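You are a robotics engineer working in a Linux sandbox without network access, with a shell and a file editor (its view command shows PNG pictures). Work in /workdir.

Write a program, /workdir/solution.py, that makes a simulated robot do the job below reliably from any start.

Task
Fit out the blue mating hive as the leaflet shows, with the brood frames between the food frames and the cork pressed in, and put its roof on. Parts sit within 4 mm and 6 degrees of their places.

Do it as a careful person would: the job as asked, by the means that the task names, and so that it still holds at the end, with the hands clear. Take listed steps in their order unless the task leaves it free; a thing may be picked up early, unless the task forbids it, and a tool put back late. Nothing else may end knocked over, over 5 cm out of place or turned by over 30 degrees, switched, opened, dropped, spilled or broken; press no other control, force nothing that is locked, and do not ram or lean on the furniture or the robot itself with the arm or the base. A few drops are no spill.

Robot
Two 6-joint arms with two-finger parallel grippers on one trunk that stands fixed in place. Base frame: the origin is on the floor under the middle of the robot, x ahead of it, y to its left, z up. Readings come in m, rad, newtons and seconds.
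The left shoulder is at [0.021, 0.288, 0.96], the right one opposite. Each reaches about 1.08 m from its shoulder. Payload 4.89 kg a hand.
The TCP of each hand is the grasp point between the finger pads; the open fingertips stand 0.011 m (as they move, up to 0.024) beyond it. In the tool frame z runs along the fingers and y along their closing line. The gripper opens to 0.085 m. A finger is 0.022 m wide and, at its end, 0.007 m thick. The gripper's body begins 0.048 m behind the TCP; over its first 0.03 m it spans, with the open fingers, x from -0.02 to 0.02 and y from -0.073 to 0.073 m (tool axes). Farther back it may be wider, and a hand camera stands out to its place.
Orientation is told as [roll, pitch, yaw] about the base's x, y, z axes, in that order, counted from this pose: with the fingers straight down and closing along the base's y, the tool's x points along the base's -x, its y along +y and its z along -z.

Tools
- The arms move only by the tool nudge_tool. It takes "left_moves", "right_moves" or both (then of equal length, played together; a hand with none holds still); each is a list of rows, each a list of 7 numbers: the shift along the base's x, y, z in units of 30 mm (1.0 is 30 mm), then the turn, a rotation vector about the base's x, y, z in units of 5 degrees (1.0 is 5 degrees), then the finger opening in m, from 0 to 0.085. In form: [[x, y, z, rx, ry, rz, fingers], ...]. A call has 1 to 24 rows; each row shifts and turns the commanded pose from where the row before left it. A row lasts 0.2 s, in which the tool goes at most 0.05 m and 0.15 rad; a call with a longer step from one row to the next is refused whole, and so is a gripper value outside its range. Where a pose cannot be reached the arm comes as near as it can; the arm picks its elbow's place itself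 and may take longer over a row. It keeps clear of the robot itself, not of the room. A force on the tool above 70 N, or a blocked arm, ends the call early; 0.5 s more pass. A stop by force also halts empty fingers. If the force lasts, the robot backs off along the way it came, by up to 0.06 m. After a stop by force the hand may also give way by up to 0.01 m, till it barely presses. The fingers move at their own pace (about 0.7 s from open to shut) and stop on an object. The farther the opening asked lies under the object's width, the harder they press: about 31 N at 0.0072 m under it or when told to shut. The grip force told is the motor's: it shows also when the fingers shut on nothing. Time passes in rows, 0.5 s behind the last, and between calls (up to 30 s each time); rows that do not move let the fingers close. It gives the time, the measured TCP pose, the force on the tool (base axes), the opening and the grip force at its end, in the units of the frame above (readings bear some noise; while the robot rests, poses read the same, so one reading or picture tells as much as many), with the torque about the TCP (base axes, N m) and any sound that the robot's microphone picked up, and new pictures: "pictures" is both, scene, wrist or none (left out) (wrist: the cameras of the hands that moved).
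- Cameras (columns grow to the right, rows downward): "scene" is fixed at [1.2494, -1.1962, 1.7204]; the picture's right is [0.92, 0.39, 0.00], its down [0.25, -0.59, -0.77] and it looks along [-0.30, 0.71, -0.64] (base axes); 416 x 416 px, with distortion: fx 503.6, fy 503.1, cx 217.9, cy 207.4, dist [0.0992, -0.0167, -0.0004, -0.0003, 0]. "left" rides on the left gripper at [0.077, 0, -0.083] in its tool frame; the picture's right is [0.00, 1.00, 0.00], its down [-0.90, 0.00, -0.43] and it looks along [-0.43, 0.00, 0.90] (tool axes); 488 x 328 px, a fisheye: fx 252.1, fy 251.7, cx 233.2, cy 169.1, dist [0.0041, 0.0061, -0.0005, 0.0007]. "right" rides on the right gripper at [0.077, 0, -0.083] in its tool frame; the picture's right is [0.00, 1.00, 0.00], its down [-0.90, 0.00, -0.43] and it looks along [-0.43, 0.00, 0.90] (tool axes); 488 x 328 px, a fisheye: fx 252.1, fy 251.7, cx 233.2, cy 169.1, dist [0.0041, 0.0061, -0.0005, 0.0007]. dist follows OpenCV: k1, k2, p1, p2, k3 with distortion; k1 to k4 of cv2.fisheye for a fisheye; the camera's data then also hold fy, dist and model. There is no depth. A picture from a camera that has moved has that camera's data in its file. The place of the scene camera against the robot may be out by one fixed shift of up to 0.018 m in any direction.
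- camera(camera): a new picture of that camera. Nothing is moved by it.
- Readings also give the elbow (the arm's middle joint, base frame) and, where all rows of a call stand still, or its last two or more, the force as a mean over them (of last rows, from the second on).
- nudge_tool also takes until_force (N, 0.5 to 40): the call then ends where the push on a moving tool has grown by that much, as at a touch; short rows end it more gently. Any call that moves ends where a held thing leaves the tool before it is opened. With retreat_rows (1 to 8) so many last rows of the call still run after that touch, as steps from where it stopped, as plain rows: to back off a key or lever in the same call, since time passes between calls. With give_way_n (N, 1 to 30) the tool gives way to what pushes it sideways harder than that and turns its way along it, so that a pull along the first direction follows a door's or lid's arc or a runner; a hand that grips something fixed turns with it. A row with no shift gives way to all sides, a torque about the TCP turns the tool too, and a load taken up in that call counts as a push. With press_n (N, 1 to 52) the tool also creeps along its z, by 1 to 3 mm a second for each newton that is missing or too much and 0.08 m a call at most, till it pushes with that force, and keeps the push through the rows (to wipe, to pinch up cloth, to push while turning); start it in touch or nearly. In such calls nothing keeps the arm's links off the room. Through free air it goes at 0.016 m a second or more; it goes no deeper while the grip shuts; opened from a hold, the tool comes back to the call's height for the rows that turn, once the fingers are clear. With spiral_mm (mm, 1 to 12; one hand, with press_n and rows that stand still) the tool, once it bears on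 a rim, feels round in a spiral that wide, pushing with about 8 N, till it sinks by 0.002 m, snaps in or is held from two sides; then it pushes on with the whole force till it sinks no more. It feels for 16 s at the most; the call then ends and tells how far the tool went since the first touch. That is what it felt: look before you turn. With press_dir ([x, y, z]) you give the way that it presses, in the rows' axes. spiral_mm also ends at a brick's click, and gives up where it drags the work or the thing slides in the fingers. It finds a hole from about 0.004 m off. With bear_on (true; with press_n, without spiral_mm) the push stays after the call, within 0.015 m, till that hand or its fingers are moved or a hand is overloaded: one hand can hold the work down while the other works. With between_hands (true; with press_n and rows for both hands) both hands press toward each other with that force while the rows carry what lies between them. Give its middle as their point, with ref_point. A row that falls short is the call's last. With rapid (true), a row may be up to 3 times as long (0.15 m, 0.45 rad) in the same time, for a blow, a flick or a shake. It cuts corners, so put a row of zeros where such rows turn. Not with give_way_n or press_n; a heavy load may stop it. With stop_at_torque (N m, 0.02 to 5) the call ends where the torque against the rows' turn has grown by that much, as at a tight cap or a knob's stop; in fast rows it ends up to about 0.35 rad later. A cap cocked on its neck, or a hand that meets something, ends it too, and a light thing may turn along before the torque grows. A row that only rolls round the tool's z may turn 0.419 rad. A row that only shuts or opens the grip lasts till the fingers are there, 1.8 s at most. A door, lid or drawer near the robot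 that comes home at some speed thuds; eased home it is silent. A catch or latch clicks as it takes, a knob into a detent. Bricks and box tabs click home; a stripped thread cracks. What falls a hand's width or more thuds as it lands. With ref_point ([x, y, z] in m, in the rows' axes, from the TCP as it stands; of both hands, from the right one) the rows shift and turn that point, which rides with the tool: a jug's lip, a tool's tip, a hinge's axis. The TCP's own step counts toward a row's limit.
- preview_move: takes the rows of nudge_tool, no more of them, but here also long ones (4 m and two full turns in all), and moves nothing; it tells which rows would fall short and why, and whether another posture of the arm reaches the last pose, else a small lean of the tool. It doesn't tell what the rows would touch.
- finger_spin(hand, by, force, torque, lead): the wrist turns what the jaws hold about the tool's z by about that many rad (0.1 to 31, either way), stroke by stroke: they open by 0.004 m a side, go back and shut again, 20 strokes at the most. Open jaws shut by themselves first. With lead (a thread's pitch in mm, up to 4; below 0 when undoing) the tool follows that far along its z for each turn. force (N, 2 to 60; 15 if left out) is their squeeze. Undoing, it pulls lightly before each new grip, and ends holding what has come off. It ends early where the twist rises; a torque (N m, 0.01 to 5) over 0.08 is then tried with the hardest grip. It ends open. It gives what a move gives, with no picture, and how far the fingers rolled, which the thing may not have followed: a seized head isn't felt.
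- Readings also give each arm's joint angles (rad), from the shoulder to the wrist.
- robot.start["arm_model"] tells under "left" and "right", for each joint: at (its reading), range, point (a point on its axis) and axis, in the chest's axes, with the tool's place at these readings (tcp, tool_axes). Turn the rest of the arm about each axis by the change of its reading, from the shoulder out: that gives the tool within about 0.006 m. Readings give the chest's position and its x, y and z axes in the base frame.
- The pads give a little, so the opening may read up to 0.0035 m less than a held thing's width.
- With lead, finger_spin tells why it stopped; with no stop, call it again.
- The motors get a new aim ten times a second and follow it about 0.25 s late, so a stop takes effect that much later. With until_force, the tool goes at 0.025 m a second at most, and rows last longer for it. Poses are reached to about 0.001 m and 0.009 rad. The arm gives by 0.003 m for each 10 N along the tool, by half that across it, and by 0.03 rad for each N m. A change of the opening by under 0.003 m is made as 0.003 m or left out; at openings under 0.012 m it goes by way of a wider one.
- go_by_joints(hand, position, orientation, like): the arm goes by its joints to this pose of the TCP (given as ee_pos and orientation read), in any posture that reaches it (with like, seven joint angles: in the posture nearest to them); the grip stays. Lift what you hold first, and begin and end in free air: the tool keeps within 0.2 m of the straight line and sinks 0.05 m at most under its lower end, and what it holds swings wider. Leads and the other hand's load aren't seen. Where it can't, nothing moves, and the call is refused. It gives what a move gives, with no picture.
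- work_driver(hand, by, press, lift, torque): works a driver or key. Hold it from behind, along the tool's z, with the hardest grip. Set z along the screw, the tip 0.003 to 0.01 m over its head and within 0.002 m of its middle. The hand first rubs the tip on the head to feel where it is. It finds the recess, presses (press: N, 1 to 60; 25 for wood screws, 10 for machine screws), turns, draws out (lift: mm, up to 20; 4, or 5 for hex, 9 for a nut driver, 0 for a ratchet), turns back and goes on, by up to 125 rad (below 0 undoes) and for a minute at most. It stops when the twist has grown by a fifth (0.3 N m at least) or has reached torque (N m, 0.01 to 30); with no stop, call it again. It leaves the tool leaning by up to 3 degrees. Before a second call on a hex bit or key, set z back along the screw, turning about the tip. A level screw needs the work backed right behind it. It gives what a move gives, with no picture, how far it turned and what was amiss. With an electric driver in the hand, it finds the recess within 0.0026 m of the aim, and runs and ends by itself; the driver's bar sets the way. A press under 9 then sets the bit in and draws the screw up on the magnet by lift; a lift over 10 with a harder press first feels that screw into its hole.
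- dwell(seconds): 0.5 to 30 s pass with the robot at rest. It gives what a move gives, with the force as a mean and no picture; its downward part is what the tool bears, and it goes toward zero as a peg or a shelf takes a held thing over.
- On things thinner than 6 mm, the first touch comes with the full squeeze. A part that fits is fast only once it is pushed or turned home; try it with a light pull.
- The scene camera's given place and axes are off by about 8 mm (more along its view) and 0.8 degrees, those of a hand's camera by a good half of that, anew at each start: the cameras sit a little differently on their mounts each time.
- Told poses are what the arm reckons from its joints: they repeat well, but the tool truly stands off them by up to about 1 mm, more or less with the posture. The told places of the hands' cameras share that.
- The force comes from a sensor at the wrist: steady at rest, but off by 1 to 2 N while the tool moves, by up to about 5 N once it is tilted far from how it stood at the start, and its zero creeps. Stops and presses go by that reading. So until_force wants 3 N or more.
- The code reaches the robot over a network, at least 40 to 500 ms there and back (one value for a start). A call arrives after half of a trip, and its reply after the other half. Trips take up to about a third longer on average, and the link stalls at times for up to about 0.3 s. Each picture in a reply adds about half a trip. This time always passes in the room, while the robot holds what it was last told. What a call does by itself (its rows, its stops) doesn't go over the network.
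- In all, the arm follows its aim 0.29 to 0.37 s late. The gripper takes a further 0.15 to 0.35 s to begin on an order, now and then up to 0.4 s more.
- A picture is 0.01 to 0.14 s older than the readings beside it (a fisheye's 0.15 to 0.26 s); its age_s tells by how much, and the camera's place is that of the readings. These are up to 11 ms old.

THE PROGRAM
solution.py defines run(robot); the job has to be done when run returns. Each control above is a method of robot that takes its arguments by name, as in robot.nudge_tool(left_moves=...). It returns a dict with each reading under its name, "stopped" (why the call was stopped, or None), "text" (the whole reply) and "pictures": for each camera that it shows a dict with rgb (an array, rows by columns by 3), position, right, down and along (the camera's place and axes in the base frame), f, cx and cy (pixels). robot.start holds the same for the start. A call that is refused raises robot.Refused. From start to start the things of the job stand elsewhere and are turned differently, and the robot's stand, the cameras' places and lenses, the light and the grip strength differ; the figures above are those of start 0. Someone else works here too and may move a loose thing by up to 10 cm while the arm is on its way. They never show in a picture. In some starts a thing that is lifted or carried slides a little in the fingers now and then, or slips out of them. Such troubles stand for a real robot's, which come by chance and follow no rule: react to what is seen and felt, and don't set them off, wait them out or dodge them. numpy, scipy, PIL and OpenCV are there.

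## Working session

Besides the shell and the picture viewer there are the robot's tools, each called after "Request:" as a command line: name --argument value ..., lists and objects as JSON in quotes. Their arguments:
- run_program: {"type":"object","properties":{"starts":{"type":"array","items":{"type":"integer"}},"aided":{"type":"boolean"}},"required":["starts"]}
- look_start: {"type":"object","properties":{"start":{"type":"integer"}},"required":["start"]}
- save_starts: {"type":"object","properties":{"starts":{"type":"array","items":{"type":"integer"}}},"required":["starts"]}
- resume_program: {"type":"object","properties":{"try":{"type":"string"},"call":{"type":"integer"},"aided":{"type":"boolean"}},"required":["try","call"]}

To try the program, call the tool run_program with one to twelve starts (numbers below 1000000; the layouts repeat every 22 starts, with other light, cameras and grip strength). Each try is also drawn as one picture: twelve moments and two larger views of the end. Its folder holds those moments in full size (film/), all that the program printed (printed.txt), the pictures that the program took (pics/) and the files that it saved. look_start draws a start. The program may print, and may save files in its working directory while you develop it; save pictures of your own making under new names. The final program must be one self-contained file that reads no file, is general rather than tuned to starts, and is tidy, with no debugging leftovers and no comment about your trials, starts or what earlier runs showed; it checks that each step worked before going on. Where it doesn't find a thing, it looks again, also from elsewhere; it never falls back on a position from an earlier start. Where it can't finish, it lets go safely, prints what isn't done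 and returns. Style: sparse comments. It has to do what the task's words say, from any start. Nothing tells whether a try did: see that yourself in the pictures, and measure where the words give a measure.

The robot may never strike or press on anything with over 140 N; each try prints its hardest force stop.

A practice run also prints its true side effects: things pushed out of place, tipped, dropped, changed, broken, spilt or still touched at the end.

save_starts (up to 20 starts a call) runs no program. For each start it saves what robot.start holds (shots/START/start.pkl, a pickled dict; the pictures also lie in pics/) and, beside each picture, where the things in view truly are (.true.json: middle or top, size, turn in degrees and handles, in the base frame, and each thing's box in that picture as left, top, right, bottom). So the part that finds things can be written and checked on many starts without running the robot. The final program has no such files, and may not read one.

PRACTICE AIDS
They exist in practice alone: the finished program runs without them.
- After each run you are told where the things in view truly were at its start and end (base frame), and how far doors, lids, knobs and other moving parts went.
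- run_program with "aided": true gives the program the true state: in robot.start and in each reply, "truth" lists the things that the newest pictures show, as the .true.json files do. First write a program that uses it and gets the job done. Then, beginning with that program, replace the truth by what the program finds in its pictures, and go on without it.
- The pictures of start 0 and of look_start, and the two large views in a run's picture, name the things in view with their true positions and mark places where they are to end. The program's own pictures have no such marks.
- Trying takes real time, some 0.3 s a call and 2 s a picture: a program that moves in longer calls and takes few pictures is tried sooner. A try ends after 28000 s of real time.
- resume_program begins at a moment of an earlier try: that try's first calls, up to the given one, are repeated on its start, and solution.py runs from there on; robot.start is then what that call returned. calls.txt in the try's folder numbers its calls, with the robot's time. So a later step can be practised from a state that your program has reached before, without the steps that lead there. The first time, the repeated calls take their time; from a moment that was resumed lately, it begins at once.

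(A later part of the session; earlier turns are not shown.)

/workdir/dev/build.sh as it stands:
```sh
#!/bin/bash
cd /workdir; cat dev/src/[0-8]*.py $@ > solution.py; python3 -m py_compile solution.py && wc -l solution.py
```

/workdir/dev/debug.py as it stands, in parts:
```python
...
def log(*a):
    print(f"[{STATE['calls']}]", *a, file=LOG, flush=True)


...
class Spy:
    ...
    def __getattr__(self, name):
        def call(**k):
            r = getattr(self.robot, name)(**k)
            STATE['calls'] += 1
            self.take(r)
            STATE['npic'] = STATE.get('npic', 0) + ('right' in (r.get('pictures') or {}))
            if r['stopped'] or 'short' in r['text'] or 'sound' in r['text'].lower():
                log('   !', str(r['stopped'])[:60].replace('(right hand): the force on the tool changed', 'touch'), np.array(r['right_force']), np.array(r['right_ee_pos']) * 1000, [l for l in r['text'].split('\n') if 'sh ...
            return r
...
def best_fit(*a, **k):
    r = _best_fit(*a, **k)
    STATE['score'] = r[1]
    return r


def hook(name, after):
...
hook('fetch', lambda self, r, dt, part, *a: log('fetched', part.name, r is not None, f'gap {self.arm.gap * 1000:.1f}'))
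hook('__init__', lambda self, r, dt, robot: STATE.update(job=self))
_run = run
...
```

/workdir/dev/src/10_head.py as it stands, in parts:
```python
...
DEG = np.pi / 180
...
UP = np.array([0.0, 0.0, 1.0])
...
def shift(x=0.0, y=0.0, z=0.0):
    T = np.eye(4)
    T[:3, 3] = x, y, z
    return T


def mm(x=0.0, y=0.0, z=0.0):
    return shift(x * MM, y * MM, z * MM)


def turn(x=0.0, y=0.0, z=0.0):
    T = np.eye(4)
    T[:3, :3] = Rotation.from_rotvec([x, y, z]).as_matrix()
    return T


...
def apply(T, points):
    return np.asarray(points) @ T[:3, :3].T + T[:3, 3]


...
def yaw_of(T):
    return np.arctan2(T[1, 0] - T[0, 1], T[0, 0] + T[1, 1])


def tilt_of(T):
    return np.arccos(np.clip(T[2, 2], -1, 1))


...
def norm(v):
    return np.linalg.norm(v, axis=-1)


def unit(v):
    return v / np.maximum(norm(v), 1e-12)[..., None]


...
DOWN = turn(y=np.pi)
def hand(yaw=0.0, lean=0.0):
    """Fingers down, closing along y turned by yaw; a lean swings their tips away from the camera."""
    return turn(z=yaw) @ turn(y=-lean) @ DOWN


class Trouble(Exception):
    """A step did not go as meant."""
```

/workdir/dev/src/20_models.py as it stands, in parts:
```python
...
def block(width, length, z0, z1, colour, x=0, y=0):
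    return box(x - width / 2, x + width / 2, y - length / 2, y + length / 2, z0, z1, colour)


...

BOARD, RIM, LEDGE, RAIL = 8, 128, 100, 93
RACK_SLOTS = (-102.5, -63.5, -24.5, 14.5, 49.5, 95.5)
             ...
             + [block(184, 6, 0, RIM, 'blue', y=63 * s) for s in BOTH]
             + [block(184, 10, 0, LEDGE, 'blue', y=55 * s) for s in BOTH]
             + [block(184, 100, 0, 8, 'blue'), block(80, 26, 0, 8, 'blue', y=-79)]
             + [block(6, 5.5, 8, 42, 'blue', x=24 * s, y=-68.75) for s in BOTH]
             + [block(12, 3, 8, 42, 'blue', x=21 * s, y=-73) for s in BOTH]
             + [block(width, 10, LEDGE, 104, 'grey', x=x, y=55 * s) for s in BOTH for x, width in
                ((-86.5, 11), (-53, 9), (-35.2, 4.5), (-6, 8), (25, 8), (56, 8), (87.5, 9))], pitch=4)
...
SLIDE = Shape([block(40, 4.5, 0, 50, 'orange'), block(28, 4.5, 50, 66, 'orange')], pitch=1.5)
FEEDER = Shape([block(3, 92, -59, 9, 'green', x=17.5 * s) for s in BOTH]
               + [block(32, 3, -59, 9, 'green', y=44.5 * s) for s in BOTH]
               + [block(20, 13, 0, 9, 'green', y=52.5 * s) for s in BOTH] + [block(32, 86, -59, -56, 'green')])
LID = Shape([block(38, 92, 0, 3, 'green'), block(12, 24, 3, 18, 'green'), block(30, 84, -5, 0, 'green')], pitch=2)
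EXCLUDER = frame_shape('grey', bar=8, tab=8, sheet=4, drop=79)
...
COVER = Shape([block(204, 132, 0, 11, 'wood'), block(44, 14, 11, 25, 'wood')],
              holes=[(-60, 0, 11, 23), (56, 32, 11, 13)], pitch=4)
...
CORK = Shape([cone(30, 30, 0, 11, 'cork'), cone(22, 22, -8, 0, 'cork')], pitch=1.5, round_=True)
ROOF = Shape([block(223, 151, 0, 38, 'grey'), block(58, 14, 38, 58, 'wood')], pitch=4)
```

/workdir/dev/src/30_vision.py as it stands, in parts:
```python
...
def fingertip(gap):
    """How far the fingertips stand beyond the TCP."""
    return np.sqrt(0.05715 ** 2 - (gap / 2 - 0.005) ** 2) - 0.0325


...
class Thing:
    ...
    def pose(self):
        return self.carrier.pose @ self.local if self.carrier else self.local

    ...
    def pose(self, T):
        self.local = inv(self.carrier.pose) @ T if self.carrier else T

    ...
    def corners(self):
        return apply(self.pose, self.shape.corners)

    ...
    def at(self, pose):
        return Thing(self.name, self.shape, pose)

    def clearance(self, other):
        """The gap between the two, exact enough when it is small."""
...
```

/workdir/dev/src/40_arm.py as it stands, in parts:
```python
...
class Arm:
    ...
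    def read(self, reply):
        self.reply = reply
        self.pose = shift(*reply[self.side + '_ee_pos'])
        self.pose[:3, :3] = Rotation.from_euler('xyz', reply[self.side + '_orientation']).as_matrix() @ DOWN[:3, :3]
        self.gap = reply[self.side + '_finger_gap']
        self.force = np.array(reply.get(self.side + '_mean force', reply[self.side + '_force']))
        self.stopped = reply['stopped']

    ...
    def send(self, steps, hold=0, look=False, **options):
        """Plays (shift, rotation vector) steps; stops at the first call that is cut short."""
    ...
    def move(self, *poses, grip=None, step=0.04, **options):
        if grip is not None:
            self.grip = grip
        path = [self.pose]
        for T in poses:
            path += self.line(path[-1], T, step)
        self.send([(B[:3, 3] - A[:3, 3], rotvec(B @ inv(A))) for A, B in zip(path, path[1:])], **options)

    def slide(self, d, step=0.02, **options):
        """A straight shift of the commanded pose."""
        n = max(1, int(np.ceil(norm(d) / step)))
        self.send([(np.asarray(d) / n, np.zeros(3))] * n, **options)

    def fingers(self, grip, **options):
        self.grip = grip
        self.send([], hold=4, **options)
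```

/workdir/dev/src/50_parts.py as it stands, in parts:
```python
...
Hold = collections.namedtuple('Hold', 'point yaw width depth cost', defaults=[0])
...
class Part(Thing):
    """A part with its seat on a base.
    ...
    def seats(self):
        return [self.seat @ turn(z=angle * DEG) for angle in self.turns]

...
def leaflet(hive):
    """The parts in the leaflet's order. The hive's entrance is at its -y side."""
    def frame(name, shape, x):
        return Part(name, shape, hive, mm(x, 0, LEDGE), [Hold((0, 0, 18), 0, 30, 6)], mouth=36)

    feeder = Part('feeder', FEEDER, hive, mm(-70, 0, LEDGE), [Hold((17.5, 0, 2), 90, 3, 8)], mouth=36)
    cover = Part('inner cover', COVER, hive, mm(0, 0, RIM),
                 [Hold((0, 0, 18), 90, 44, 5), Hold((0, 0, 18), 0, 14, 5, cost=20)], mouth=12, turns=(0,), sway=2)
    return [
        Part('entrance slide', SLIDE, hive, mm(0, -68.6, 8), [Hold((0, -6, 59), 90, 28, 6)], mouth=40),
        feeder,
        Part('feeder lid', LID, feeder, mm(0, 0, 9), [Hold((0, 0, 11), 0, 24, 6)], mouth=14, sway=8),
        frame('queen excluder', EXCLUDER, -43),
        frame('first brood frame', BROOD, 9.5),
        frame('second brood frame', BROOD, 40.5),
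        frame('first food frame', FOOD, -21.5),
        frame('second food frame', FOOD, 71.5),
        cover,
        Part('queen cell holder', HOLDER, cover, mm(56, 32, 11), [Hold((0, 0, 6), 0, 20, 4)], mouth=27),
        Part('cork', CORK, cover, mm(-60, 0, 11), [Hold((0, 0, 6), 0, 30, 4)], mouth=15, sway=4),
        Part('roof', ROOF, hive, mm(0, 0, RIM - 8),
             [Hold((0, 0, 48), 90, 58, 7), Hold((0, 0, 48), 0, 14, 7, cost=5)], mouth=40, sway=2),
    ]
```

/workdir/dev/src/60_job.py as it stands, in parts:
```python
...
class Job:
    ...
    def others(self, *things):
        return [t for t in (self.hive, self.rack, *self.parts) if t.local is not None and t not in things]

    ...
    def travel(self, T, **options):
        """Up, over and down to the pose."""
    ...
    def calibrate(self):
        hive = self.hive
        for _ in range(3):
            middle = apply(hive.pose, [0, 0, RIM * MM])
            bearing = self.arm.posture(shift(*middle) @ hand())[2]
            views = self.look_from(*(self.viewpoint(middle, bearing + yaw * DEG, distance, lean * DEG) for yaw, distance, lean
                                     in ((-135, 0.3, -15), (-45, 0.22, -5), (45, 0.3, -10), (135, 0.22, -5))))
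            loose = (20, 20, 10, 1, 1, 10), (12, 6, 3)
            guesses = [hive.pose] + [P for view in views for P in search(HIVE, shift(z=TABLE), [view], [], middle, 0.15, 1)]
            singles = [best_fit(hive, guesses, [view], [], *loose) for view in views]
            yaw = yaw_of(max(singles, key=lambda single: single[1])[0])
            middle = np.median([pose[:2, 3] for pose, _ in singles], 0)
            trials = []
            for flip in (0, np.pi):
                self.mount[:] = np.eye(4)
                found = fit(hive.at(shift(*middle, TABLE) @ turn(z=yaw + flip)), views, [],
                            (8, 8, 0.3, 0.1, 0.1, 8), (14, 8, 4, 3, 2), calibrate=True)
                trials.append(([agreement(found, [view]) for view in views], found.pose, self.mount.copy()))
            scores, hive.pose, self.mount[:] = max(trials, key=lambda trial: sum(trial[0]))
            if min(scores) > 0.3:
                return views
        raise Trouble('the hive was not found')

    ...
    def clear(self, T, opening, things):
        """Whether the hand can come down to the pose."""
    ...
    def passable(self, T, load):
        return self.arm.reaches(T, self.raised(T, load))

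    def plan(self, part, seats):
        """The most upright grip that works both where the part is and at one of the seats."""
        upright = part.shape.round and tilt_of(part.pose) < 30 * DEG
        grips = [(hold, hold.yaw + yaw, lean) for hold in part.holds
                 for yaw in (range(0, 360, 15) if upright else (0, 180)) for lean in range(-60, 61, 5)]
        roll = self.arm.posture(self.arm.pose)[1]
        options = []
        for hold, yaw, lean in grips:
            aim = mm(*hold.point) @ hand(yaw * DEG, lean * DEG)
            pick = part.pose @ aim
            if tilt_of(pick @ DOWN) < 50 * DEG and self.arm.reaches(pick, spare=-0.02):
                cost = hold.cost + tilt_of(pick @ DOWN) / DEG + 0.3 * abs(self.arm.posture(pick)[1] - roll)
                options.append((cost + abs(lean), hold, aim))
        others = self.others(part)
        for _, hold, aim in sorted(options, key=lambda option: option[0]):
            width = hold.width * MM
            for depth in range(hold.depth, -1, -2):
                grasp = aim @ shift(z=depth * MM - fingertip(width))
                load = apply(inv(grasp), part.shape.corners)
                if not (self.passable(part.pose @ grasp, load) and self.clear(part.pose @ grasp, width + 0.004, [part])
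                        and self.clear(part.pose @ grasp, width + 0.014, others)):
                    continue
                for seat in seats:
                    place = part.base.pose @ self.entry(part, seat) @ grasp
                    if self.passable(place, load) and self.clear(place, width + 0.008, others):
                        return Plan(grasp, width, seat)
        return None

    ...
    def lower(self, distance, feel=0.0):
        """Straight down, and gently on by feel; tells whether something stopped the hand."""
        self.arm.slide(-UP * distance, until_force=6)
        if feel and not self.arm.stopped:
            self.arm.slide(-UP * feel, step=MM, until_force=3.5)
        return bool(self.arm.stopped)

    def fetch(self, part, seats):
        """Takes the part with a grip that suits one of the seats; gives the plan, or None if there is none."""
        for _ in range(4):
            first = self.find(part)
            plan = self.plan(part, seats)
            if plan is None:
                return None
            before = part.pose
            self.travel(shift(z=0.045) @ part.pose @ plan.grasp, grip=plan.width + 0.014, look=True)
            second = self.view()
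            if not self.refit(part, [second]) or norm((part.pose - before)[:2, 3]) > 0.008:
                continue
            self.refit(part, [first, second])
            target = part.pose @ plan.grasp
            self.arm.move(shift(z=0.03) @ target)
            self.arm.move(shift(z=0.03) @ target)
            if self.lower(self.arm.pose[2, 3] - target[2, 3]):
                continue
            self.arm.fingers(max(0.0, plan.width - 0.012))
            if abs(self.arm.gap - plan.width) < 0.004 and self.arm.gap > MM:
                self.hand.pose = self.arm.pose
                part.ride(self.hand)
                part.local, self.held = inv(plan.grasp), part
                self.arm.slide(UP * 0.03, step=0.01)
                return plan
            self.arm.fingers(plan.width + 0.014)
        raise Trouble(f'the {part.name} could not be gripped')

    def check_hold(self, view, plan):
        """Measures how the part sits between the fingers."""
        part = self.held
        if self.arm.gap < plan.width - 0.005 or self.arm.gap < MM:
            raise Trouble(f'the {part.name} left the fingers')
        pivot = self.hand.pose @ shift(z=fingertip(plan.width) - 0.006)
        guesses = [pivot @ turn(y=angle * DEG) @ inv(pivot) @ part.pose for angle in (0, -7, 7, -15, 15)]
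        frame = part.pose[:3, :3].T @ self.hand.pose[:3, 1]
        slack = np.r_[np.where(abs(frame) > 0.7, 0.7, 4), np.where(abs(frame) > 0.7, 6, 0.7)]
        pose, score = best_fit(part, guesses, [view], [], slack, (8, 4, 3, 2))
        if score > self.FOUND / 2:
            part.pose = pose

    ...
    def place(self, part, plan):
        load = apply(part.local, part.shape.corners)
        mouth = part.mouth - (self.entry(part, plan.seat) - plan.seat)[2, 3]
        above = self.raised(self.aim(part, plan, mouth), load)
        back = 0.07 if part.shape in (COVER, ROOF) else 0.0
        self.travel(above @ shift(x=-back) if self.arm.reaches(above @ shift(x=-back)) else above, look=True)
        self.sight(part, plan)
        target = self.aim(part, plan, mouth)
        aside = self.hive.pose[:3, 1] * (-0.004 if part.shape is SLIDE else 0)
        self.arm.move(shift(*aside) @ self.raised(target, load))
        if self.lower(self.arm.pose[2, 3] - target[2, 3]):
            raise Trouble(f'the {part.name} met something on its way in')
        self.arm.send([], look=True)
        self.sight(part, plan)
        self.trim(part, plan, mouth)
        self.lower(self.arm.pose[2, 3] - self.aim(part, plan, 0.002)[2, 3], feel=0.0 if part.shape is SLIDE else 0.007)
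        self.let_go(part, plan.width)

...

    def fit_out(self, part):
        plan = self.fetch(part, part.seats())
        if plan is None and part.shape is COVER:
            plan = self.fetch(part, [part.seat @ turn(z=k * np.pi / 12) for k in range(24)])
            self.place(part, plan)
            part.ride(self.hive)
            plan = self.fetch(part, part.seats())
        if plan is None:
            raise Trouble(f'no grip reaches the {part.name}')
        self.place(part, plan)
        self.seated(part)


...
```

View /workdir/view/m.png

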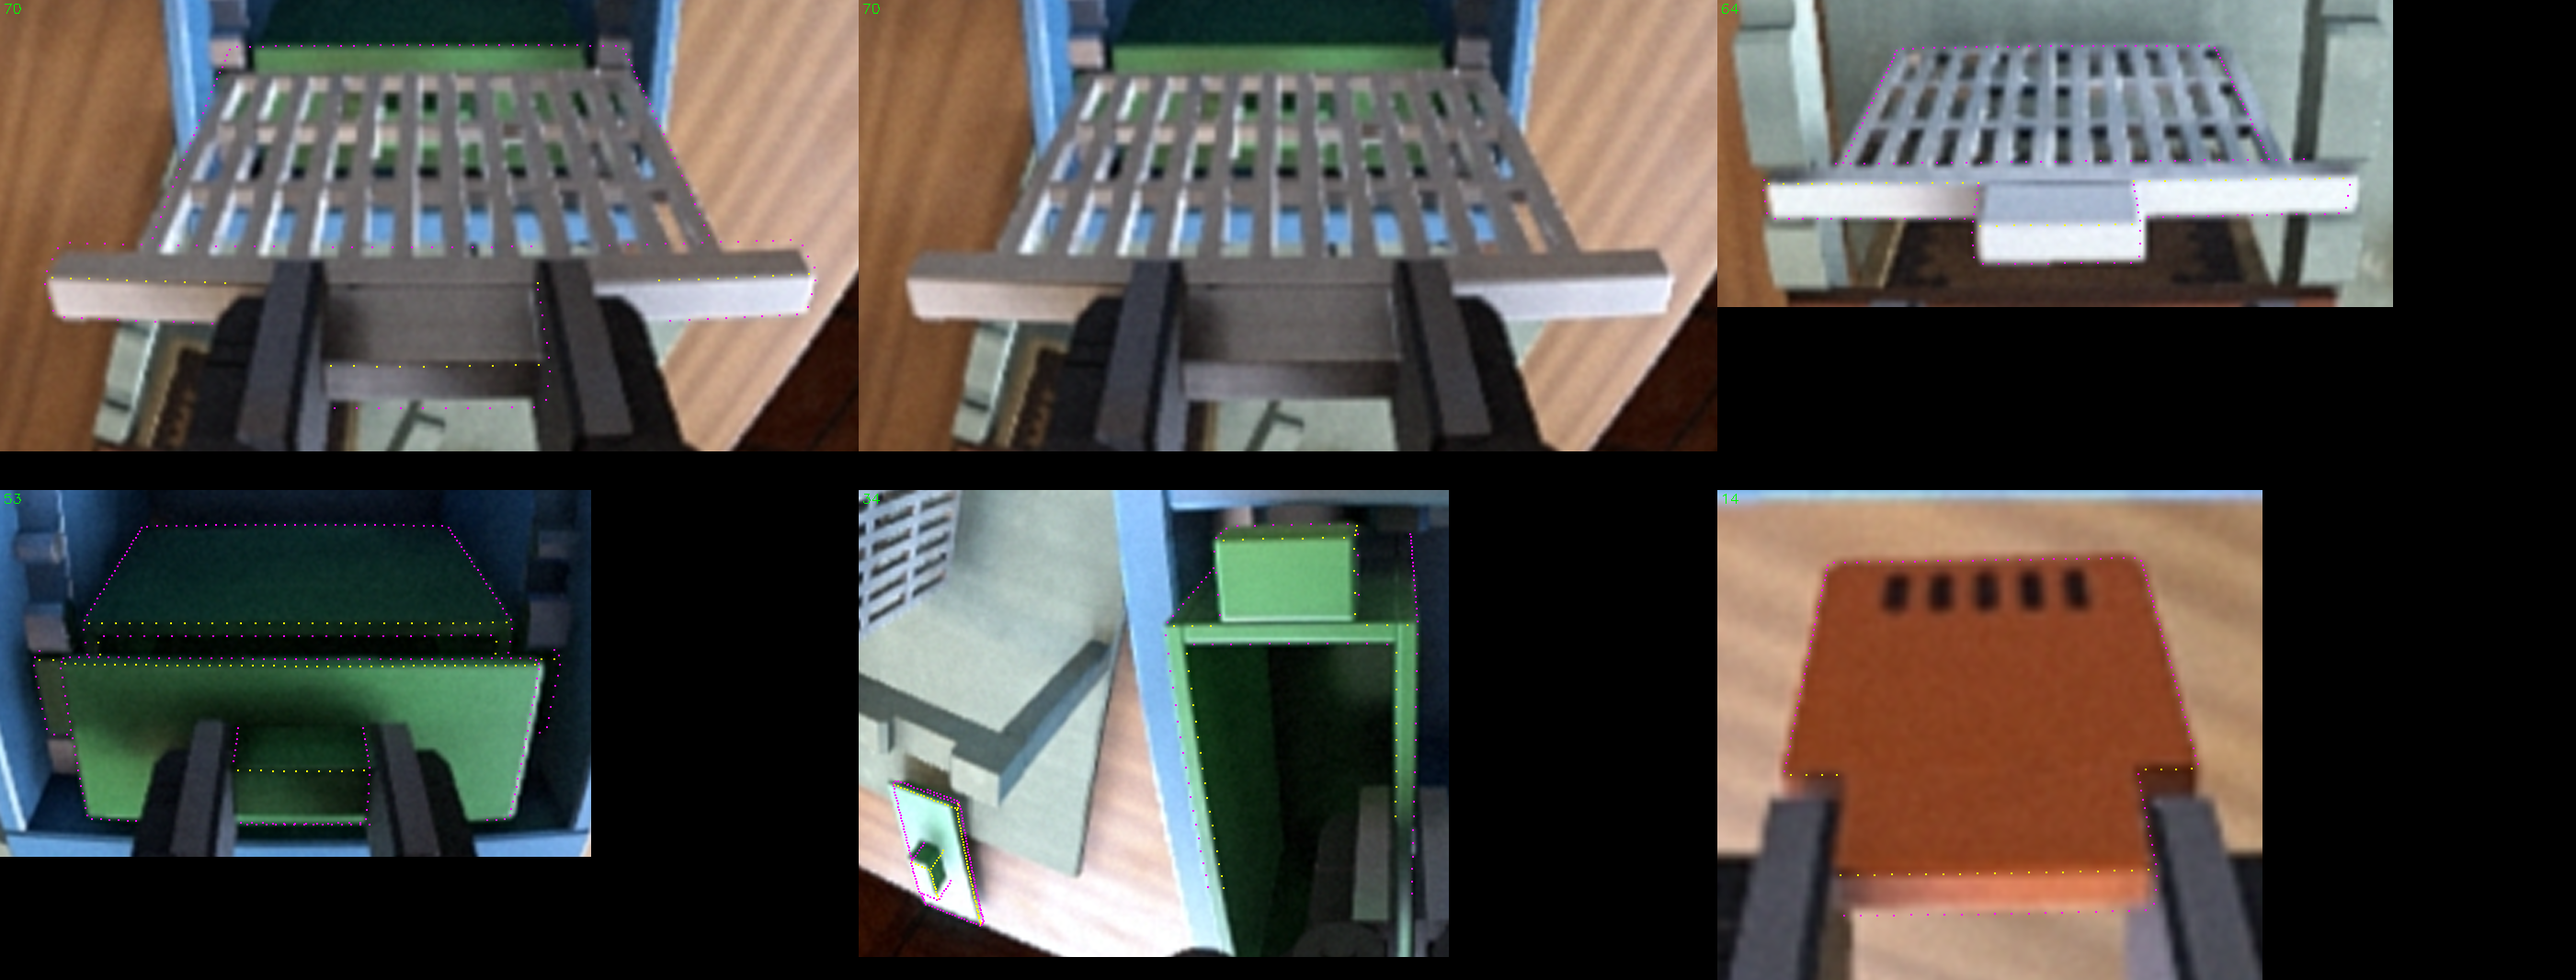

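```bash
cd /workdir && python3 - <<'EOF'
s=open('dev/src/20_models.py').read()
s=s.replace("8, 128, 100, 93","8, 128, 97, 93").replace("block(184, 10, 0, LEDGE, 'blue', y=55 * s)","block(184, 9, 0, LEDGE, 'blue', y=55.5 * s)").replace("block(184, 100, 0, 8","block(184, 102, 0, 8")
s=s.replace("block(width, 10, LEDGE, 104, 'grey', x=x, y=55 * s)","block(width, 9, LEDGE, 104, 'grey', x=x, y=55.5 * s)").replace("block(12, 24, 3, 18","block(12, 26, 3, 18")
open('dev/src/20_models.py','w').write(s)
s=open('dev/src/50_parts.py').read()
s=s.replace("""    def frame(name, shape, x):
        return Part(name, shape, hive, mm(x, 0, LEDGE), [Hold((0, 0, 18), 0, 30, 6)], mouth=36)

    feeder = Part('feeder', FEEDER, hive, mm(-70, 0, LEDGE), [Hold((17.5, 0, 2), 90, 3, 8)], mouth=36)
    cover = Part('inner cover', COVER, hive, mm(0, 0, RIM),
                 [Hold((0, 0, 18), 90, 44, 5), Hold((0, 0, 18), 0, 14, 5, cost=20)], mouth=12, turns=(0,), sway=2)
""","""    def either_way(point, yaw, *rest):
        return [Hold(point, yaw, *rest), Hold(point, yaw + 180, *rest)]

    def all_round(point, *rest):
        return [Hold(point, yaw, *rest) for yaw in range(0, 360, 15)]

    def frame(name, shape, x):
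        return Part(name, shape, hive, mm(x, 0, LEDGE), either_way((0, 0, 18), 0, 30, 6), mouth=38)

    feeder = Part('feeder', FEEDER, hive, mm(-70, 0, LEDGE), either_way((17.5, 0, 2), 90, 3, 8), mouth=38)
    cover = Part('inner cover', COVER, hive, mm(0, 0, RIM),
                 either_way((0, 0, 18), 90, 44, 5) + either_way((0, 0, 18), 0, 14, 5, 20), mouth=12, turns=(0,), sway=2)
""")
s=s.replace("[Hold((0, -6, 59), 90, 28, 6)], mouth=40),","\n             [Hold((0, -6, 59), 90, 28, 6), Hold((0, -6, 59), 270, 28, 6, 30)], mouth=40, turns=(0,)),")
s=s.replace("[Hold((0, 0, 11), 0, 24, 6)]","either_way((0, 0, 11), 0, 26, 6)").replace("[Hold((0, 0, 6), 0, 20, 4)]","all_round((0, 0, 6), 20, 4)").replace("[Hold((0, 0, 6), 0, 30, 4)]","all_round((0, 0, 6), 30, 4)")
s=s.replace("[Hold((0, 0, 48), 90, 58, 7), Hold((0, 0, 48), 0, 14, 7, cost=5)]","either_way((0, 0, 48), 90, 58, 7) + either_way((0, 0, 48), 0, 14, 7, 5)").replace("mm(0, -68.6, 8), \n","mm(0, -68.6, 8),\n")
open('dev/src/50_parts.py','w').write(s)
s=open('dev/src/60_job.py').read()
s=s.replace("""        upright = part.shape.round and tilt_of(part.pose) < 30 * DEG
        grips = [(hold, hold.yaw + yaw, lean) for hold in part.holds
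                 for yaw in (range(0, 360, 15) if upright else (0, 180)) for lean in range(-60, 61, 5)]
""","").replace("""        for hold, yaw, lean in grips:
            aim = mm(*hold.point) @ hand(yaw * DEG, lean * DEG)
            pick = part.pose @ aim
            if tilt_of(pick @ DOWN) < 50 * DEG and""","""        for hold, lean in itertools.product(part.holds, range(-50, 51, 5)):
            aim = mm(*hold.point) @ hand(hold.yaw * DEG, lean * DEG)
            pick = part.pose @ aim
            if tilt_of(pick @ DOWN) < 50 * DEG and abs(pick[2, 1]) < 0.3 and""")
s=s.replace("for angle in (0, -7, 7, -15, 15)]","for angle in (0,)]").replace("0.7, 4), np.where(abs(frame) > 0.7, 6, 0.7)]\n        pose, score = best_fit(part, guesses, [view], [], slack, (8, 4, 3, 2))","0.7, 1.5), np.where(abs(frame) > 0.7, 0.7, 0.5)]\n        pose, score = best_fit(part, guesses, [view], [], slack, (4, 3, 2))")
s=s.replace("feel=0.0 if part.shape is SLIDE else 0.007)","feel=0.0 if part.shape is SLIDE else 0.02)")
s=s.replace("""    def fit_out(self, part):
""","""    def press(self, part):
        \"\"\"Pushes the part home with the shut fingertips.\"\"\"
        top = apply(part.pose, [0, 0, part.shape.corners[:, 2].max()])
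        self.arm.move(shift(*top + UP * 0.02) @ hand(yaw_of(self.arm.pose @ DOWN)) @ shift(z=-fingertip(0)), grip=0.0)
        self.arm.fingers(0.0)
        self.lower(0.016, feel=0.012)
        self.arm.send([], hold=8, press_n=40)
        self.arm.slide(UP * 0.07, step=0.015)
        self.arm.fingers(0.05)

    def draw_nearer(self, part):
        \"\"\"Slides a part that is out of reach toward the robot, under the shut fingertips.\"\"\"
        inward = unit(np.r_[(self.arm.base - part.pose[:3, 3])[:2], 0])
        ways = [apply(turn(z=angle * DEG), 0.06 * inward) for angle in (0, 20, -20, 40, -40, 60, -60)]
        way = next((w for w in ways if all(part.at(shift(*w) @ part.pose).clearance(t) > 0.015 for t in self.others(part))), None)
        top = part.shape.edges[np.argmax(norm(part.shape.edges[:, :2]) + part.shape.edges[:, 2]), 2]
        for tilt, reach, angle in itertools.product(range(0, 41, 5), (0.03, 0.045), range(0, 360, 30)):
            spot = apply(part.pose, [reach * np.cos(angle * DEG), reach * np.sin(angle * DEG), top])
            T = shift(*spot + UP * 0.012) @ hand(np.arctan2(-inward[1], -inward[0]), -tilt * DEG) @ shift(z=-fingertip(0))
            if way is not None and self.passable(T, None) and self.clear(T, 0.0, self.others()) and self.clear(shift(*way) @ T, 0.0, self.others(part)):
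                self.travel(T, grip=0.0)
                self.arm.fingers(0.0)
                self.lower(0.002, feel=0.016)
                self.arm.send([(way * 0, way * 0)] * 3 + [(way / 12, way * 0)] * 12, press_n=13, press_dir=[0, 0, -1])
                self.arm.slide(UP * 0.05, step=0.01)
                part.pose = shift(*way) @ part.pose
                return
        raise Trouble(f'the {part.name} is out of reach')

    def fit_out(self, part):
""")
s=s.replace("""        if plan is None:
            raise Trouble(f'no grip reaches the {part.name}')
        self.place(part, plan)
""","""        for _ in range(3):
            if plan is None and part.shape is ROOF:
                self.draw_nearer(part)
                plan = self.fetch(part, part.seats())
        if plan is None:
            raise Trouble(f'no grip reaches the {part.name}')
        self.place(part, plan)
        if part.shape is CORK:
            self.press(part)
""")
open('dev/src/60_job.py','w').write(s)
s=open('dev/debug.py').read()
s=s.replace("hook('__init__'","hook('draw_nearer', lambda self, r, dt, part: log('dragged', part.name))\nhook('press', lambda self, r, dt, part: log('pressed', part.name))\nhook('__init__'")
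s=s.replace("            if r['stopped'] or","            if k.get('press_n'):\n                log('   press', np.array(r['right_force']), np.array(r['right_ee_pos']) * 1000, r['text'][:150].split('time_s')[0].strip())\n            if r['stopped'] or")
open('dev/debug.py','w').write(s)
EOF
dev/build.sh dev/debug.py
```

```text
1131 solution.py
```

Request:
run_program --starts '[15,0,14,10]' --aided true

```text
start 15: the program ran to its end; ended at 108 s after 22 calls; force stops 0; side effects: none; picture: runs/013_start15/film.png
truly, at the start (base frame, m): hive body middle [0.817, -0.305, 0.809], turned -24.0 degrees; frame feeder middle [0.686, -0.184, 0.813], turned -45.0 degrees; queen excluder middle [0.653, -0.151, 0.811], turned -45.0 degrees; food frame middle [0.546, -0.044, 0.814], turned -45.0 degrees; brood frame middle [0.601, -0.099, 0.814], turned -45.0 degrees; brood frame middle [0.629, -0.126, 0.814], turned -45.0 degrees; food frame middle [0.573, -0.071, 0.814], turned -45.0 degrees; feeder lid middle [0.512, -0.29, 0.762], turned -39.0 degrees; entrance slide middle [0.504, -0.2, 0.786], turned -45.0 degrees; inner cover middle [0.889, -0.618, 0.765], turned -51.0 degrees; queen cell holder middle [0.422, -0.083, 0.761], turned -87.0 degrees; hive roof middle [1.018, -0.514, 0.782], turned -51.0 degrees; vent cork middle [0.474, -0.12, 0.762], turned -45.0 degrees; frame rack middle [0.58, -0.155, 0.795], turned -45.0 degrees
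truly, at the end (base frame, m): hive body middle [0.817, -0.305, 0.809], turned -24.0 degrees; frame feeder middle [0.686, -0.184, 0.813], turned -45.0 degrees; queen excluder middle [0.653, -0.151, 0.811], turned -45.0 degrees; food frame middle [0.546, -0.044, 0.814], turned -45.0 degrees; brood frame middle [0.601, -0.099, 0.814], turned -45.0 degrees; brood frame middle [0.629, -0.126, 0.814], turned -45.0 degrees; food frame middle [0.573, -0.071, 0.814], turned -45.0 degrees; feeder lid middle [0.512, -0.29, 0.762], turned -39.0 degrees; entrance slide middle [0.504, -0.2, 0.786], turned -45.0 degrees; inner cover middle [0.889, -0.618, 0.765], turned -51.0 degrees; queen cell holder middle [0.422, -0.083, 0.761], turned -87.0 degrees; hive roof middle [1.018, -0.514, 0.782], turned -51.0 degrees; vent cork middle [0.474, -0.12, 0.762], turned -45.0 degrees; frame rack middle [0.58, -0.155, 0.795], turned -45.0 degrees
EXC the entrance slide could not be gripped

start 0: the program ran to its end; ended at 56 s after 10 calls; force stops 0; side effects: none; picture: runs/013_start0/film.png
truly, at the start (base frame, m): hive body middle [0.867, -0.251, 0.809], turned 109.0 degrees; frame feeder middle [0.721, -0.078, 0.813], turned -45.0 degrees; queen excluder middle [0.689, -0.045, 0.811], turned -45.0 degrees; food frame middle [0.581, 0.062, 0.814], turned -45.0 degrees; brood frame middle [0.636, 0.007, 0.814], turned -45.0 degrees; brood frame middle [0.664, -0.02, 0.814], turned -45.0 degrees; food frame middle [0.609, 0.035, 0.814], turned -45.0 degrees; feeder lid middle [0.643, -0.207, 0.763], turned -22.0 degrees; entrance slide middle [0.54, -0.094, 0.786], turned -45.0 degrees; inner cover middle [0.978, -0.548, 0.765], turned -48.0 degrees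; queen cell holder middle [0.45, -0.058, 0.769], turned -98.0 degrees; hive roof middle [1.101, -0.437, 0.782], turned -48.0 degrees; vent cork middle [0.509, -0.014, 0.762], turned -45.0 degrees; frame rack middle [0.615, -0.049, 0.795], turned -45.0 degrees
truly, at the end (base frame, m): hive body middle [0.867, -0.251, 0.809], turned 109.0 degrees; frame feeder middle [0.721, -0.078, 0.813], turned -45.0 degrees; queen excluder middle [0.689, -0.045, 0.811], turned -45.0 degrees; food frame middle [0.581, 0.062, 0.814], turned -45.0 degrees; brood frame middle [0.636, 0.007, 0.814], turned -45.0 degrees; brood frame middle [0.664, -0.02, 0.814], turned -45.0 degrees; food frame middle [0.609, 0.035, 0.814], turned -45.0 degrees; feeder lid middle [0.643, -0.207, 0.763], turned -22.0 degrees; entrance slide middle [0.54, -0.094, 0.786], turned -45.0 degrees; inner cover middle [0.978, -0.548, 0.765], turned -48.0 degrees; queen cell holder middle [0.45, -0.058, 0.769], turned -98.0 degrees; hive roof middle [1.101, -0.437, 0.782], turned -48.0 degrees; vent cork middle [0.509, -0.014, 0.762], turned -45.0 degrees; frame rack middle [0.615, -0.049, 0.795], turned -45.0 degrees
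EXC no grip reaches the entrance slide

start 14: the program ran to its end; ended at 376 s after 146 calls; force stops 0; side effects: hv honey0 is still touched; picture: runs/013_start14/film.png
truly, at the start (base frame, m): hive body middle [0.838, -0.313, 0.809], turned 67.0 degrees; frame feeder middle [0.721, -0.148, 0.813], turned -45.0 degrees; queen excluder middle [0.689, -0.116, 0.811], turned -45.0 degrees; food frame middle [0.581, -0.008, 0.814], turned -45.0 degrees; brood frame middle [0.636, -0.064, 0.814], turned -45.0 degrees; brood frame middle [0.664, -0.091, 0.814], turned -45.0 degrees; food frame middle [0.609, -0.036, 0.814], turned -45.0 degrees; feeder lid middle [0.631, -0.247, 0.764], turned 168.0 degrees; entrance slide middle [0.54, -0.165, 0.786], turned -45.0 degrees; inner cover middle [0.989, -0.639, 0.765], turned -45.0 degrees; queen cell holder middle [0.433, -0.103, 0.753], turned 36.0 degrees; hive roof middle [1.107, -0.522, 0.782], turned -45.0 degrees; vent cork middle [0.509, -0.085, 0.762], turned -45.0 degrees; frame rack middle [0.615, -0.12, 0.795], turned -45.0 degrees
truly, at the end (base frame, m): hive body middle [0.836, -0.313, 0.809], turned 67.0 degrees; frame feeder middle [0.798, -0.372, 0.817], turned 67.0 degrees; queen excluder middle [0.808, -0.347, 0.815], turned 67.0 degrees; food frame middle [0.855, -0.239, 0.945], turned 68.0 degrees; brood frame middle [0.84, -0.269, 0.818], turned 67.0 degrees; brood frame middle [0.829, -0.299, 0.818], turned 67.0 degrees; food frame middle [0.816, -0.327, 0.818], turned 67.0 degrees; feeder lid middle [0.798, -0.372, 0.856], turned -113.0 degrees; entrance slide middle [0.888, -0.335, 0.788], turned 67.0 degrees; inner cover middle [0.989, -0.639, 0.765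], turned -45.0 degrees; queen cell holder middle [0.433, -0.103, 0.753], turned 36.0 degrees; hive roof middle [1.107, -0.522, 0.782], turned -45.0 degrees; vent cork middle [0.509, -0.085, 0.762], turned -45.0 degrees; leaflet middle [1.103, -0.187, 0.878], turned -46.0 degrees; frame rack middle [0.615, -0.12, 0.795], turned -45.0 degrees
EXC the hive is not in sight

start 10: the program ran to its end; ended at 46 s after 7 calls; force stops 0; side effects: none; picture: runs/013_start10/film.png
truly, at the start (base frame, m): hive body middle [0.883, -0.209, 0.809], turned 34.0 degrees; frame feeder middle [0.721, -0.078, 0.813], turned -45.0 degrees; queen excluder middle [0.689, -0.045, 0.811], turned -45.0 degrees; food frame middle [0.581, 0.062, 0.814], turned -45.0 degrees; brood frame middle [0.636, 0.007, 0.814], turned -45.0 degrees; brood frame middle [0.664, -0.02, 0.814], turned -45.0 degrees; food frame middle [0.609, 0.035, 0.814], turned -45.0 degrees; feeder lid middle [0.581, -0.14, 0.764], turned -41.0 degrees; entrance slide middle [0.54, -0.094, 0.786], turned -45.0 degrees; inner cover middle [0.94, -0.515, 0.765], turned 140.0 degrees; queen cell holder middle [0.458, -0.037, 0.769], turned -49.0 degrees; hive roof middle [1.089, -0.35, 0.78], turned 163.0 degrees; vent cork middle [0.526, -0.011, 0.762], turned 20.0 degrees; frame rack middle [0.615, -0.049, 0.795], turned -45.0 degrees
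truly, at the end (base frame, m): hive body middle [0.883, -0.209, 0.809], turned 34.0 degrees; frame feeder middle [0.721, -0.078, 0.813], turned -45.0 degrees; queen excluder middle [0.689, -0.045, 0.811], turned -45.0 degrees; food frame middle [0.581, 0.062, 0.814], turned -45.0 degrees; brood frame middle [0.636, 0.007, 0.814], turned -45.0 degrees; brood frame middle [0.664, -0.02, 0.814], turned -45.0 degrees; food frame middle [0.609, 0.035, 0.814], turned -45.0 degrees; feeder lid middle [0.581, -0.14, 0.764], turned -41.0 degrees; entrance slide middle [0.54, -0.094, 0.786], turned -45.0 degrees; inner cover middle [0.94, -0.515, 0.765], turned 140.0 degrees; queen cell holder middle [0.458, -0.037, 0.769], turned -49.0 degrees; hive roof middle [1.089, -0.35, 0.78], turned 163.0 degrees; vent cork middle [0.526, -0.011, 0.762], turned 20.0 degrees; frame rack middle [0.615, -0.049, 0.795], turned -45.0 degrees
EXC no grip reaches the entrance slide
```

```bash
cd /workdir && grep -a slide runs/013_start15/log.txt | cut -c1-150 | head -12; echo; grep -a "slide\|mount" runs/013_start0/log.txt runs/013_start10/log.txt | cut -c10-170; echo; grep -a "SEATED\|lower\|!\|plan\|False\|hold" runs/013_start14/log.txt | cut -c1-150
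```

```text
[6]   locate entrance slide False score 0.05 unknown
[7]   locate entrance slide True score 0.52 at [ 504 -203  785] yaw -47.6 tilt 0.1 | err [-0.3 -3.  -0.6] dyaw -2.6 truetilt 0
[7]   plan entrance slide w 28 grasp yaw 90 lean 0 tip [ 0. -6. 55.] seat yaw 0 0.2s
[8]   refit entrance slide False score 0.07 at [ 504 -203  785] yaw -47.6 tilt 0.1 | err [-0.3 -3.  -0.6] dyaw -2.6 truetilt 0
[9]   refit entrance slide False score 0.05 at [ 504 -203  785] yaw -47.6 tilt 0.1 | err [-0.3 -3.  -0.6] dyaw -2.6 truetilt 0
[9]   locate entrance slide False score 0.05 at [ 504 -203  785] yaw -47.6 tilt 0.1 | err [-0.3 -3.  -0.6] dyaw -2.6 truetilt 0
[10]   refit entrance slide False score 0.04 at [ 504 -203  785] yaw -47.6 tilt 0.1 | err [-0.3 -3.  -0.6] dyaw -2.6 truetilt 0
[10]   locate entrance slide False score 0.05 at [ 504 -203  785] yaw -47.6 tilt 0.1 | err [-0.3 -3.  -0.6] dyaw -2.6 truetilt 0
[12]   refit entrance slide True score 0.65 at [ 505 -204  782] yaw -50.3 tilt 0.5 | err [ 1.2 -4.4 -4.2] dyaw -5.3 truetilt 0
[12]   plan entrance slide w 28 grasp yaw 90 lean 0 tip [ 0. -6. 55.] seat yaw 0 0.1s
[13]   refit entrance slide False score 0.07 at [ 505 -204  782] yaw -50.3 tilt 0.5 | err [ 1.2 -4.4 -4.2] dyaw -5.3 truetilt 0
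[14]   refit entrance slide False score 0.04 at [ 505 -204  782] yaw -50.3 tilt 0.5 | err [ 1.2 -4.4 -4.2] dyaw -5.3 truetilt 0

start0/log.txt:[5] mount [ 4.7 -0.6  1.   0.4  0.4 -0. ] at [ 867 -254  809] yaw 108.8 tilt 0.1 | err [ 0.2 -3.   0. ] dyaw -0.2 truetilt 0
start0/log.txt:[6]   locate entrance slide True score 0.32 at [548 -96 787] yaw -46.8 tilt 0.0 | err [ 7.7 -2.1  0.5] dyaw -1.8 truetilt 0
start0/log.txt:[7]   refit entrance slide False score 0.15 at [548 -96 787] yaw -46.8 tilt 0.0 | err [ 7.7 -2.1  0.5] dyaw -1.8 truetilt 0
start0/log.txt:[7]   locate entrance slide False score 0.07 at [548 -96 787] yaw -46.8 tilt 0.0 | err [ 7.7 -2.1  0.5] dyaw -1.8 truetilt 0
start0/log.txt:[8]   refit entrance slide False score 0.14 at [548 -96 787] yaw -46.8 tilt 0.0 | err [ 7.7 -2.1  0.5] dyaw -1.8 truetilt 0
start0/log.txt:[8]   locate entrance slide False score 0.02 at [548 -96 787] yaw -46.8 tilt 0.0 | err [ 7.7 -2.1  0.5] dyaw -1.8 truetilt 0
start0/log.txt:[10]   refit entrance slide True score 0.50 at [540 -97 782] yaw -45.3 tilt 0.1 | err [-0.  -3.3 -3.8] dyaw -0.3 truetilt 0
start0/log.txt:[10]   plan NONE entrance slide 2.0s
start0/log.txt:[10] fetched entrance slide False gap 85.3
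start0/log.txt:<run_path>.Trouble: no grip reaches the entrance slide
start10/log.txt:[5] mount [ 7.1 -1.7 -4.2  0.1  0.1 -0. ] at [ 883 -209  809] yaw 33.9 tilt 0.1 | err [ 0.1 -0.4 -0.1] dyaw -0.1 truetilt 0
start10/log.txt:[6]   locate entrance slide False score 0.20 unknown
start10/log.txt:[7]   locate entrance slide True score 0.56 at [542 -96 786] yaw -48.4 tilt 0.1 | err [ 1.8 -1.9  0. ] dyaw -3.4 truetilt 0
start10/log.txt:[7]   plan NONE entrance slide 2.0s
start10/log.txt:[7] fetched entrance slide False gap 85.2
start10/log.txt:<run_path>.Trouble: no grip reaches the entrance slide

[6]   locate rack False score 0.20 at [ 618 -120  794] yaw -44.5 tilt 0.0 | err [ 3.  -0.3 -1. ] dyaw 0.5 truetilt 0
[6]   locate queen cell holder True score 0.43 at [ 431 -101  748] yaw 135.0 tilt 73.9 | err [-1.6  2.1 -5.1] dyaw -81.0 truetilt 74
[7]   refit entrance slide False score 0.17 at [ 540 -164  786] yaw -43.0 tilt 0.2 | err [-0.1  1.2  0.1] dyaw 2.0 truetilt 0
[7]   locate entrance slide False score 0.17 at [ 540 -164  786] yaw -43.0 tilt 0.2 | err [-0.1  1.2  0.1] dyaw 2.0 truetilt 0
[8]   refit entrance slide False score 0.20 at [ 540 -164  786] yaw -43.0 tilt 0.2 | err [-0.1  1.2  0.1] dyaw 2.0 truetilt 0
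[8]   locate entrance slide False score 0.19 at [ 540 -164  786] yaw -43.0 tilt 0.2 | err [-0.1  1.2  0.1] dyaw 2.0 truetilt 0
[10]   plan entrance slide w 28 grasp yaw 90 lean 0 tip [ 0. -6. 55.] seat yaw 0 0.1s
[11]   refit entrance slide False score 0.17 at [ 540 -166  783] yaw -46.5 tilt 0.4 | err [ 0.3 -1.2 -3.4] dyaw -1.5 truetilt 0
[12]   plan entrance slide w 28 grasp yaw 90 lean 0 tip [ 0. -6. 55.] seat yaw 0 0.1s
[19]   hold score 0.56 gap 28.1 slip [ 0.9 -0.2 -0.2] [0.4 0.1 0.1] at [ 892 -335  927] yaw 67.1 tilt 4.3 | err [-0.6  0.8 -1.2] dyaw 0.1 truetilt 4
[21]   lower stopped False part-seat [-0.3 -3.8 40.1] force [ 0.1  0.  -0.2]
[22]   hold score 0.72 gap 28.1 slip [ 0.9 -2.4  1.1] [-0.1  0.2  0.2] at [ 896 -338  827] yaw 67.2 tilt 3.6 | err [ 1.5  0.2 -0.1] dyaw 0.2 truetilt 
[25]   lower stopped False part-seat [ 0.2  0.3 26.4] force [-0.1 -0.6 -0.3]
[28] SEATED entrance slide [2.6 0.2] [ 0.1 -1.3  2.3]
[29]   plan feeder w 3 grasp yaw 90 lean 0 tip [17.5  0.  -6. ] seat yaw 0 0.2s
[36]   hold score 0.45 gap 2.9 slip [ 1.1 -1.6 -0.9] [-0.2 -0.5 -0.3] at [ 799 -371  926] yaw 66.2 tilt 0.6 | err [ 0.4  1.2 -0.3] dyaw 0.2 truetilt 0
[38]   lower stopped False part-seat [ 0.3 -0.4 37.7] force [-0.3  0.3 -1.1]
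[39]   hold score 0.43 gap 2.9 slip [ 1.  -1.9 -1.1] [-0.5 -0.4 -0.4] at [ 798 -371  854] yaw 66.5 tilt 0.7 | err [ 1.2  1.5 -0.9] dyaw -0.5 truetilt 
[43]    ! stopped in row 7 touch [-0.3  0.7 -0.2] [ 803.2 -355.1  860.8] []
[43]   lower stopped True part-seat [ 0.4 -0.7 -0. ] force [-0.3  0.7 -0.2]
[46] SEATED feeder [2.5 0.3] [ 0.5 -1.5  2. ]
[47]   plan feeder lid w 26 grasp yaw 0 lean 0 tip [0. 0. 5.] seat yaw 0 0.1s
[54]   hold score 0.50 gap 25.9 slip [-1.7 -0.8  1.2] [-0.1 -0.4  0.1] at [ 799 -374  907] yaw 66.5 tilt 0.4 | err [0.9 0.3 1.7] dyaw 0.5 truetilt 3
[54]   refit feeder False score 0.06 at [ 799 -372  819] yaw 66.6 tilt 0.2 | err [1.3 0.1 1.8] dyaw -0.4 truetilt 0
[56]   lower stopped False part-seat [-0.2  0.2 14.4] force [ 0.   0.8 -0.3]
[57]   hold score 0.48 gap 25.9 slip [-2.5 -1.3  2.1] [ 0.  -1.1  0.2] at [ 799 -373  875] yaw 67.0 tilt 0.7 | err [ 1.2 -0.8  2.5] dyaw 0.0 truetilt 
[57]   refit feeder False score 0.00 at [ 799 -372  819] yaw 66.5 tilt 0.2 | err [1.3 0.3 1.8] dyaw -0.5 truetilt 0
[60]    ! stopped in row 6 touch [-0.4 -0.3  0.4] [ 799.3 -368.5  879.7] []
[60]   lower stopped True part-seat [-0.3 -0.1  0. ] force [-0.4 -0.3  0.4]
[63] NOT SEATED feeder lid [3.  3.2] [ 0.8  0.5 -2.9]
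[64]   plan queen excluder w 30 grasp yaw 180 lean 0 tip [-0.  0. 14.] seat yaw 0 0.1s
[72]   hold score 0.49 gap 29.9 slip [ 0.1  0.6 -4.6] [ 0.4 -0.  -0.2] at [ 807 -346  941] yaw 66.6 tilt 0.4 | err [-0.1  2.7  2.9] dyaw -0.4 truetilt
[74]   lower stopped False part-seat [-0.4 -0.9 37.8] force [-0.1  0.2 -0.7]
[75]   hold score 0.56 gap 29.9 slip [-0.7  1.1 -5.4] [ 0.5 -0.5 -0.4] at [ 808 -348  852] yaw 66.3 tilt 0.3 | err [-1.   1.4  2.1] dyaw -0.7 truetilt
[77]    ! stopped in row 1 touch [-0.8  0.8  1.2] [ 808.9 -345.5  916. ] []
[77]   lower stopped True part-seat [ 0.7 -0.3 31.1] force [-0.8  0.8  1.2]
[80] NOT SEATED queen excluder [3.2 0.9] [ 0.9 -1.9  2.3]
[81]   plan first brood frame w 30 grasp yaw 0 lean 0 tip [ 0.  0. 12.] seat yaw 0 0.0s
[88]   hold score 0.09 gap 29.9 slip [0. 0. 0.] [0. 0. 0.] at [ 829 -299  943] yaw 66.7 tilt 0.2 | err [ 0.9  0.3 -2.2] dyaw -0.3 truetilt 1
[90]   lower stopped False part-seat [ 0.  -0.6 37.8] force [-0.3  0.7 -0.6]
[91]   hold score 0.09 gap 29.9 slip [0. 0. 0.] [0. 0. 0.] at [ 829 -299  856] yaw 67.2 tilt 0.1 | err [ 0.1  0.4 -2.4] dyaw -0.8 truetilt 1
[94]    ! stopped in row 8 touch [0.2 0.8 1. ] [ 829.  -298.   875.9] []
[94]   lower stopped True part-seat [ 0.7  0.1 -1.7] force [0.2 0.8 1. ]
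[97]   refit first brood frame False score 0.15 at [ 829 -299  818] yaw 66.8 tilt 0.2 | err [-0.1  0.1 -0.1] dyaw -0.2 truetilt 0
[97] NOT SEATED first brood frame [0. 0.] [-0. -0. -0.]
[98]   refit second brood frame False score 0.14 at [638 -61 812] yaw -44.0 tilt 0.6 | err [ 1.7  2.9 -1.6] dyaw 1.0 truetilt 0
[98]   locate second brood frame False score 0.14 at [638 -61 812] yaw -44.0 tilt 0.6 | err [ 1.7  2.9 -1.6] dyaw 1.0 truetilt 0
[99]   refit second brood frame False score 0.11 at [638 -61 812] yaw -44.0 tilt 0.6 | err [ 1.7  2.9 -1.6] dyaw 1.0 truetilt 0
[99]   locate second brood frame False score 0.10 at [638 -61 812] yaw -44.0 tilt 0.6 | err [ 1.7  2.9 -1.6] dyaw 1.0 truetilt 0
[101]   plan second brood frame w 30 grasp yaw 0 lean 0 tip [ 0.  0. 12.] seat yaw 0 0.0s
[108]   hold score 0.09 gap 29.9 slip [0. 0. 0.] [0. 0. 0.] at [ 841 -271  944] yaw 66.7 tilt 0.3 | err [ 0.2  0.2 -1.3] dyaw -0.3 truetilt 1
[110]   lower stopped False part-seat [-0.1 -0.3 37.9] force [-0.4  0.8 -0.6]
[111]   hold score 0.15 gap 29.9 slip [ 1.2 -0.6  0.3] [ 0.   0.7 -0.2] at [ 842 -270  856] yaw 66.4 tilt 1.1 | err [ 1.1  1.1 -1.1] dyaw -0.6 truetil
[113]    ! stopped in row 2 touch [ 0.3  1.6 -0.1] [ 840.4 -270.6  881.3] []
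[113]   lower stopped True part-seat [1.3 0.  4. ] force [ 0.3  1.6 -0.1]
[116] SEATED second brood frame [0.7 0.4] [-0.1  0.7  0. ]
[117]   plan first food frame w 30 grasp yaw 180 lean 0 tip [-0.  0. 12.] seat yaw 0 0.0s
[125]   hold score 0.10 gap 29.9 slip [0. 0. 0.] [0. 0. 0.] at [ 819 -325  944] yaw 66.8 tilt 0.6 | err [-0.2 -1.1  0. ] dyaw -0.2 truetilt 3
[127]   lower stopped False part-seat [ 0.5  0.3 37.6] force [-0.6  0.9 -1.9]
[128]   hold score 0.08 gap 29.9 slip [0. 0. 0.] [0. 0. 0.] at [ 816 -326  855] yaw 66.8 tilt 0.0 | err [-0.7 -0.9  0.2] dyaw -0.2 truetilt 3
[131]    ! stopped in row 3 touch [-0.1  1.1  0.1] [ 816.2 -326.9  878.9] []
[131]   lower stopped True part-seat [ 0.2 -0.1  1.4] force [-0.1  1.1  0.1]
[134]   refit first food frame False score 0.19 at [ 816 -327  818] yaw 66.9 tilt 0.1 | err [ 0.2  0.2 -0.2] dyaw -0.1 truetilt 0
[134] NOT SEATED first food frame [0. 0.] [ 0.  0. -0.]
[135]   refit second food frame False score 0.15 at [582  -9 817] yaw -44.9 tilt 0.1 | err [ 1.5 -1.2  2.6] dyaw 0.1 truetilt 0
[135]   locate second food frame False score 0.15 at [582  -9 817] yaw -44.9 tilt 0.1 | err [ 1.5 -1.2  2.6] dyaw 0.1 truetilt 0
[136]   refit second food frame False score 0.19 at [582  -9 817] yaw -44.9 tilt 0.1 | err [ 1.5 -1.2  2.6] dyaw 0.1 truetilt 0
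[136]   locate second food frame False score 0.20 at [582  -9 817] yaw -44.9 tilt 0.1 | err [ 1.5 -1.2  2.6] dyaw 0.1 truetilt 0
[138]   plan second food frame w 30 grasp yaw 180 lean 0 tip [-0.  0. 12.] seat yaw 0 0.0s
[146]   hold score 0.09 gap 29.9 slip [0. 0. 0.] [0. 0. 0.] at [ 854 -240  944] yaw 67.3 tilt 0.2 | err [-0.5 -0.9 -1.1] dyaw -0.7 truetilt 2
[146]   refit hive False score 0.19 at [ 837 -312  809] yaw 66.9 tilt 0.1 | err [ 0.6  0.9 -0.1] dyaw -0.1 truetilt 0
[146]   locate hive False score 0.03 at [ 837 -312  809] yaw 66.9 tilt 0.1 | err [ 0.6  0.9 -0.1] dyaw -0.1 truetilt 0
    self.place(part, plan)
    self.sight(part, plan)
```

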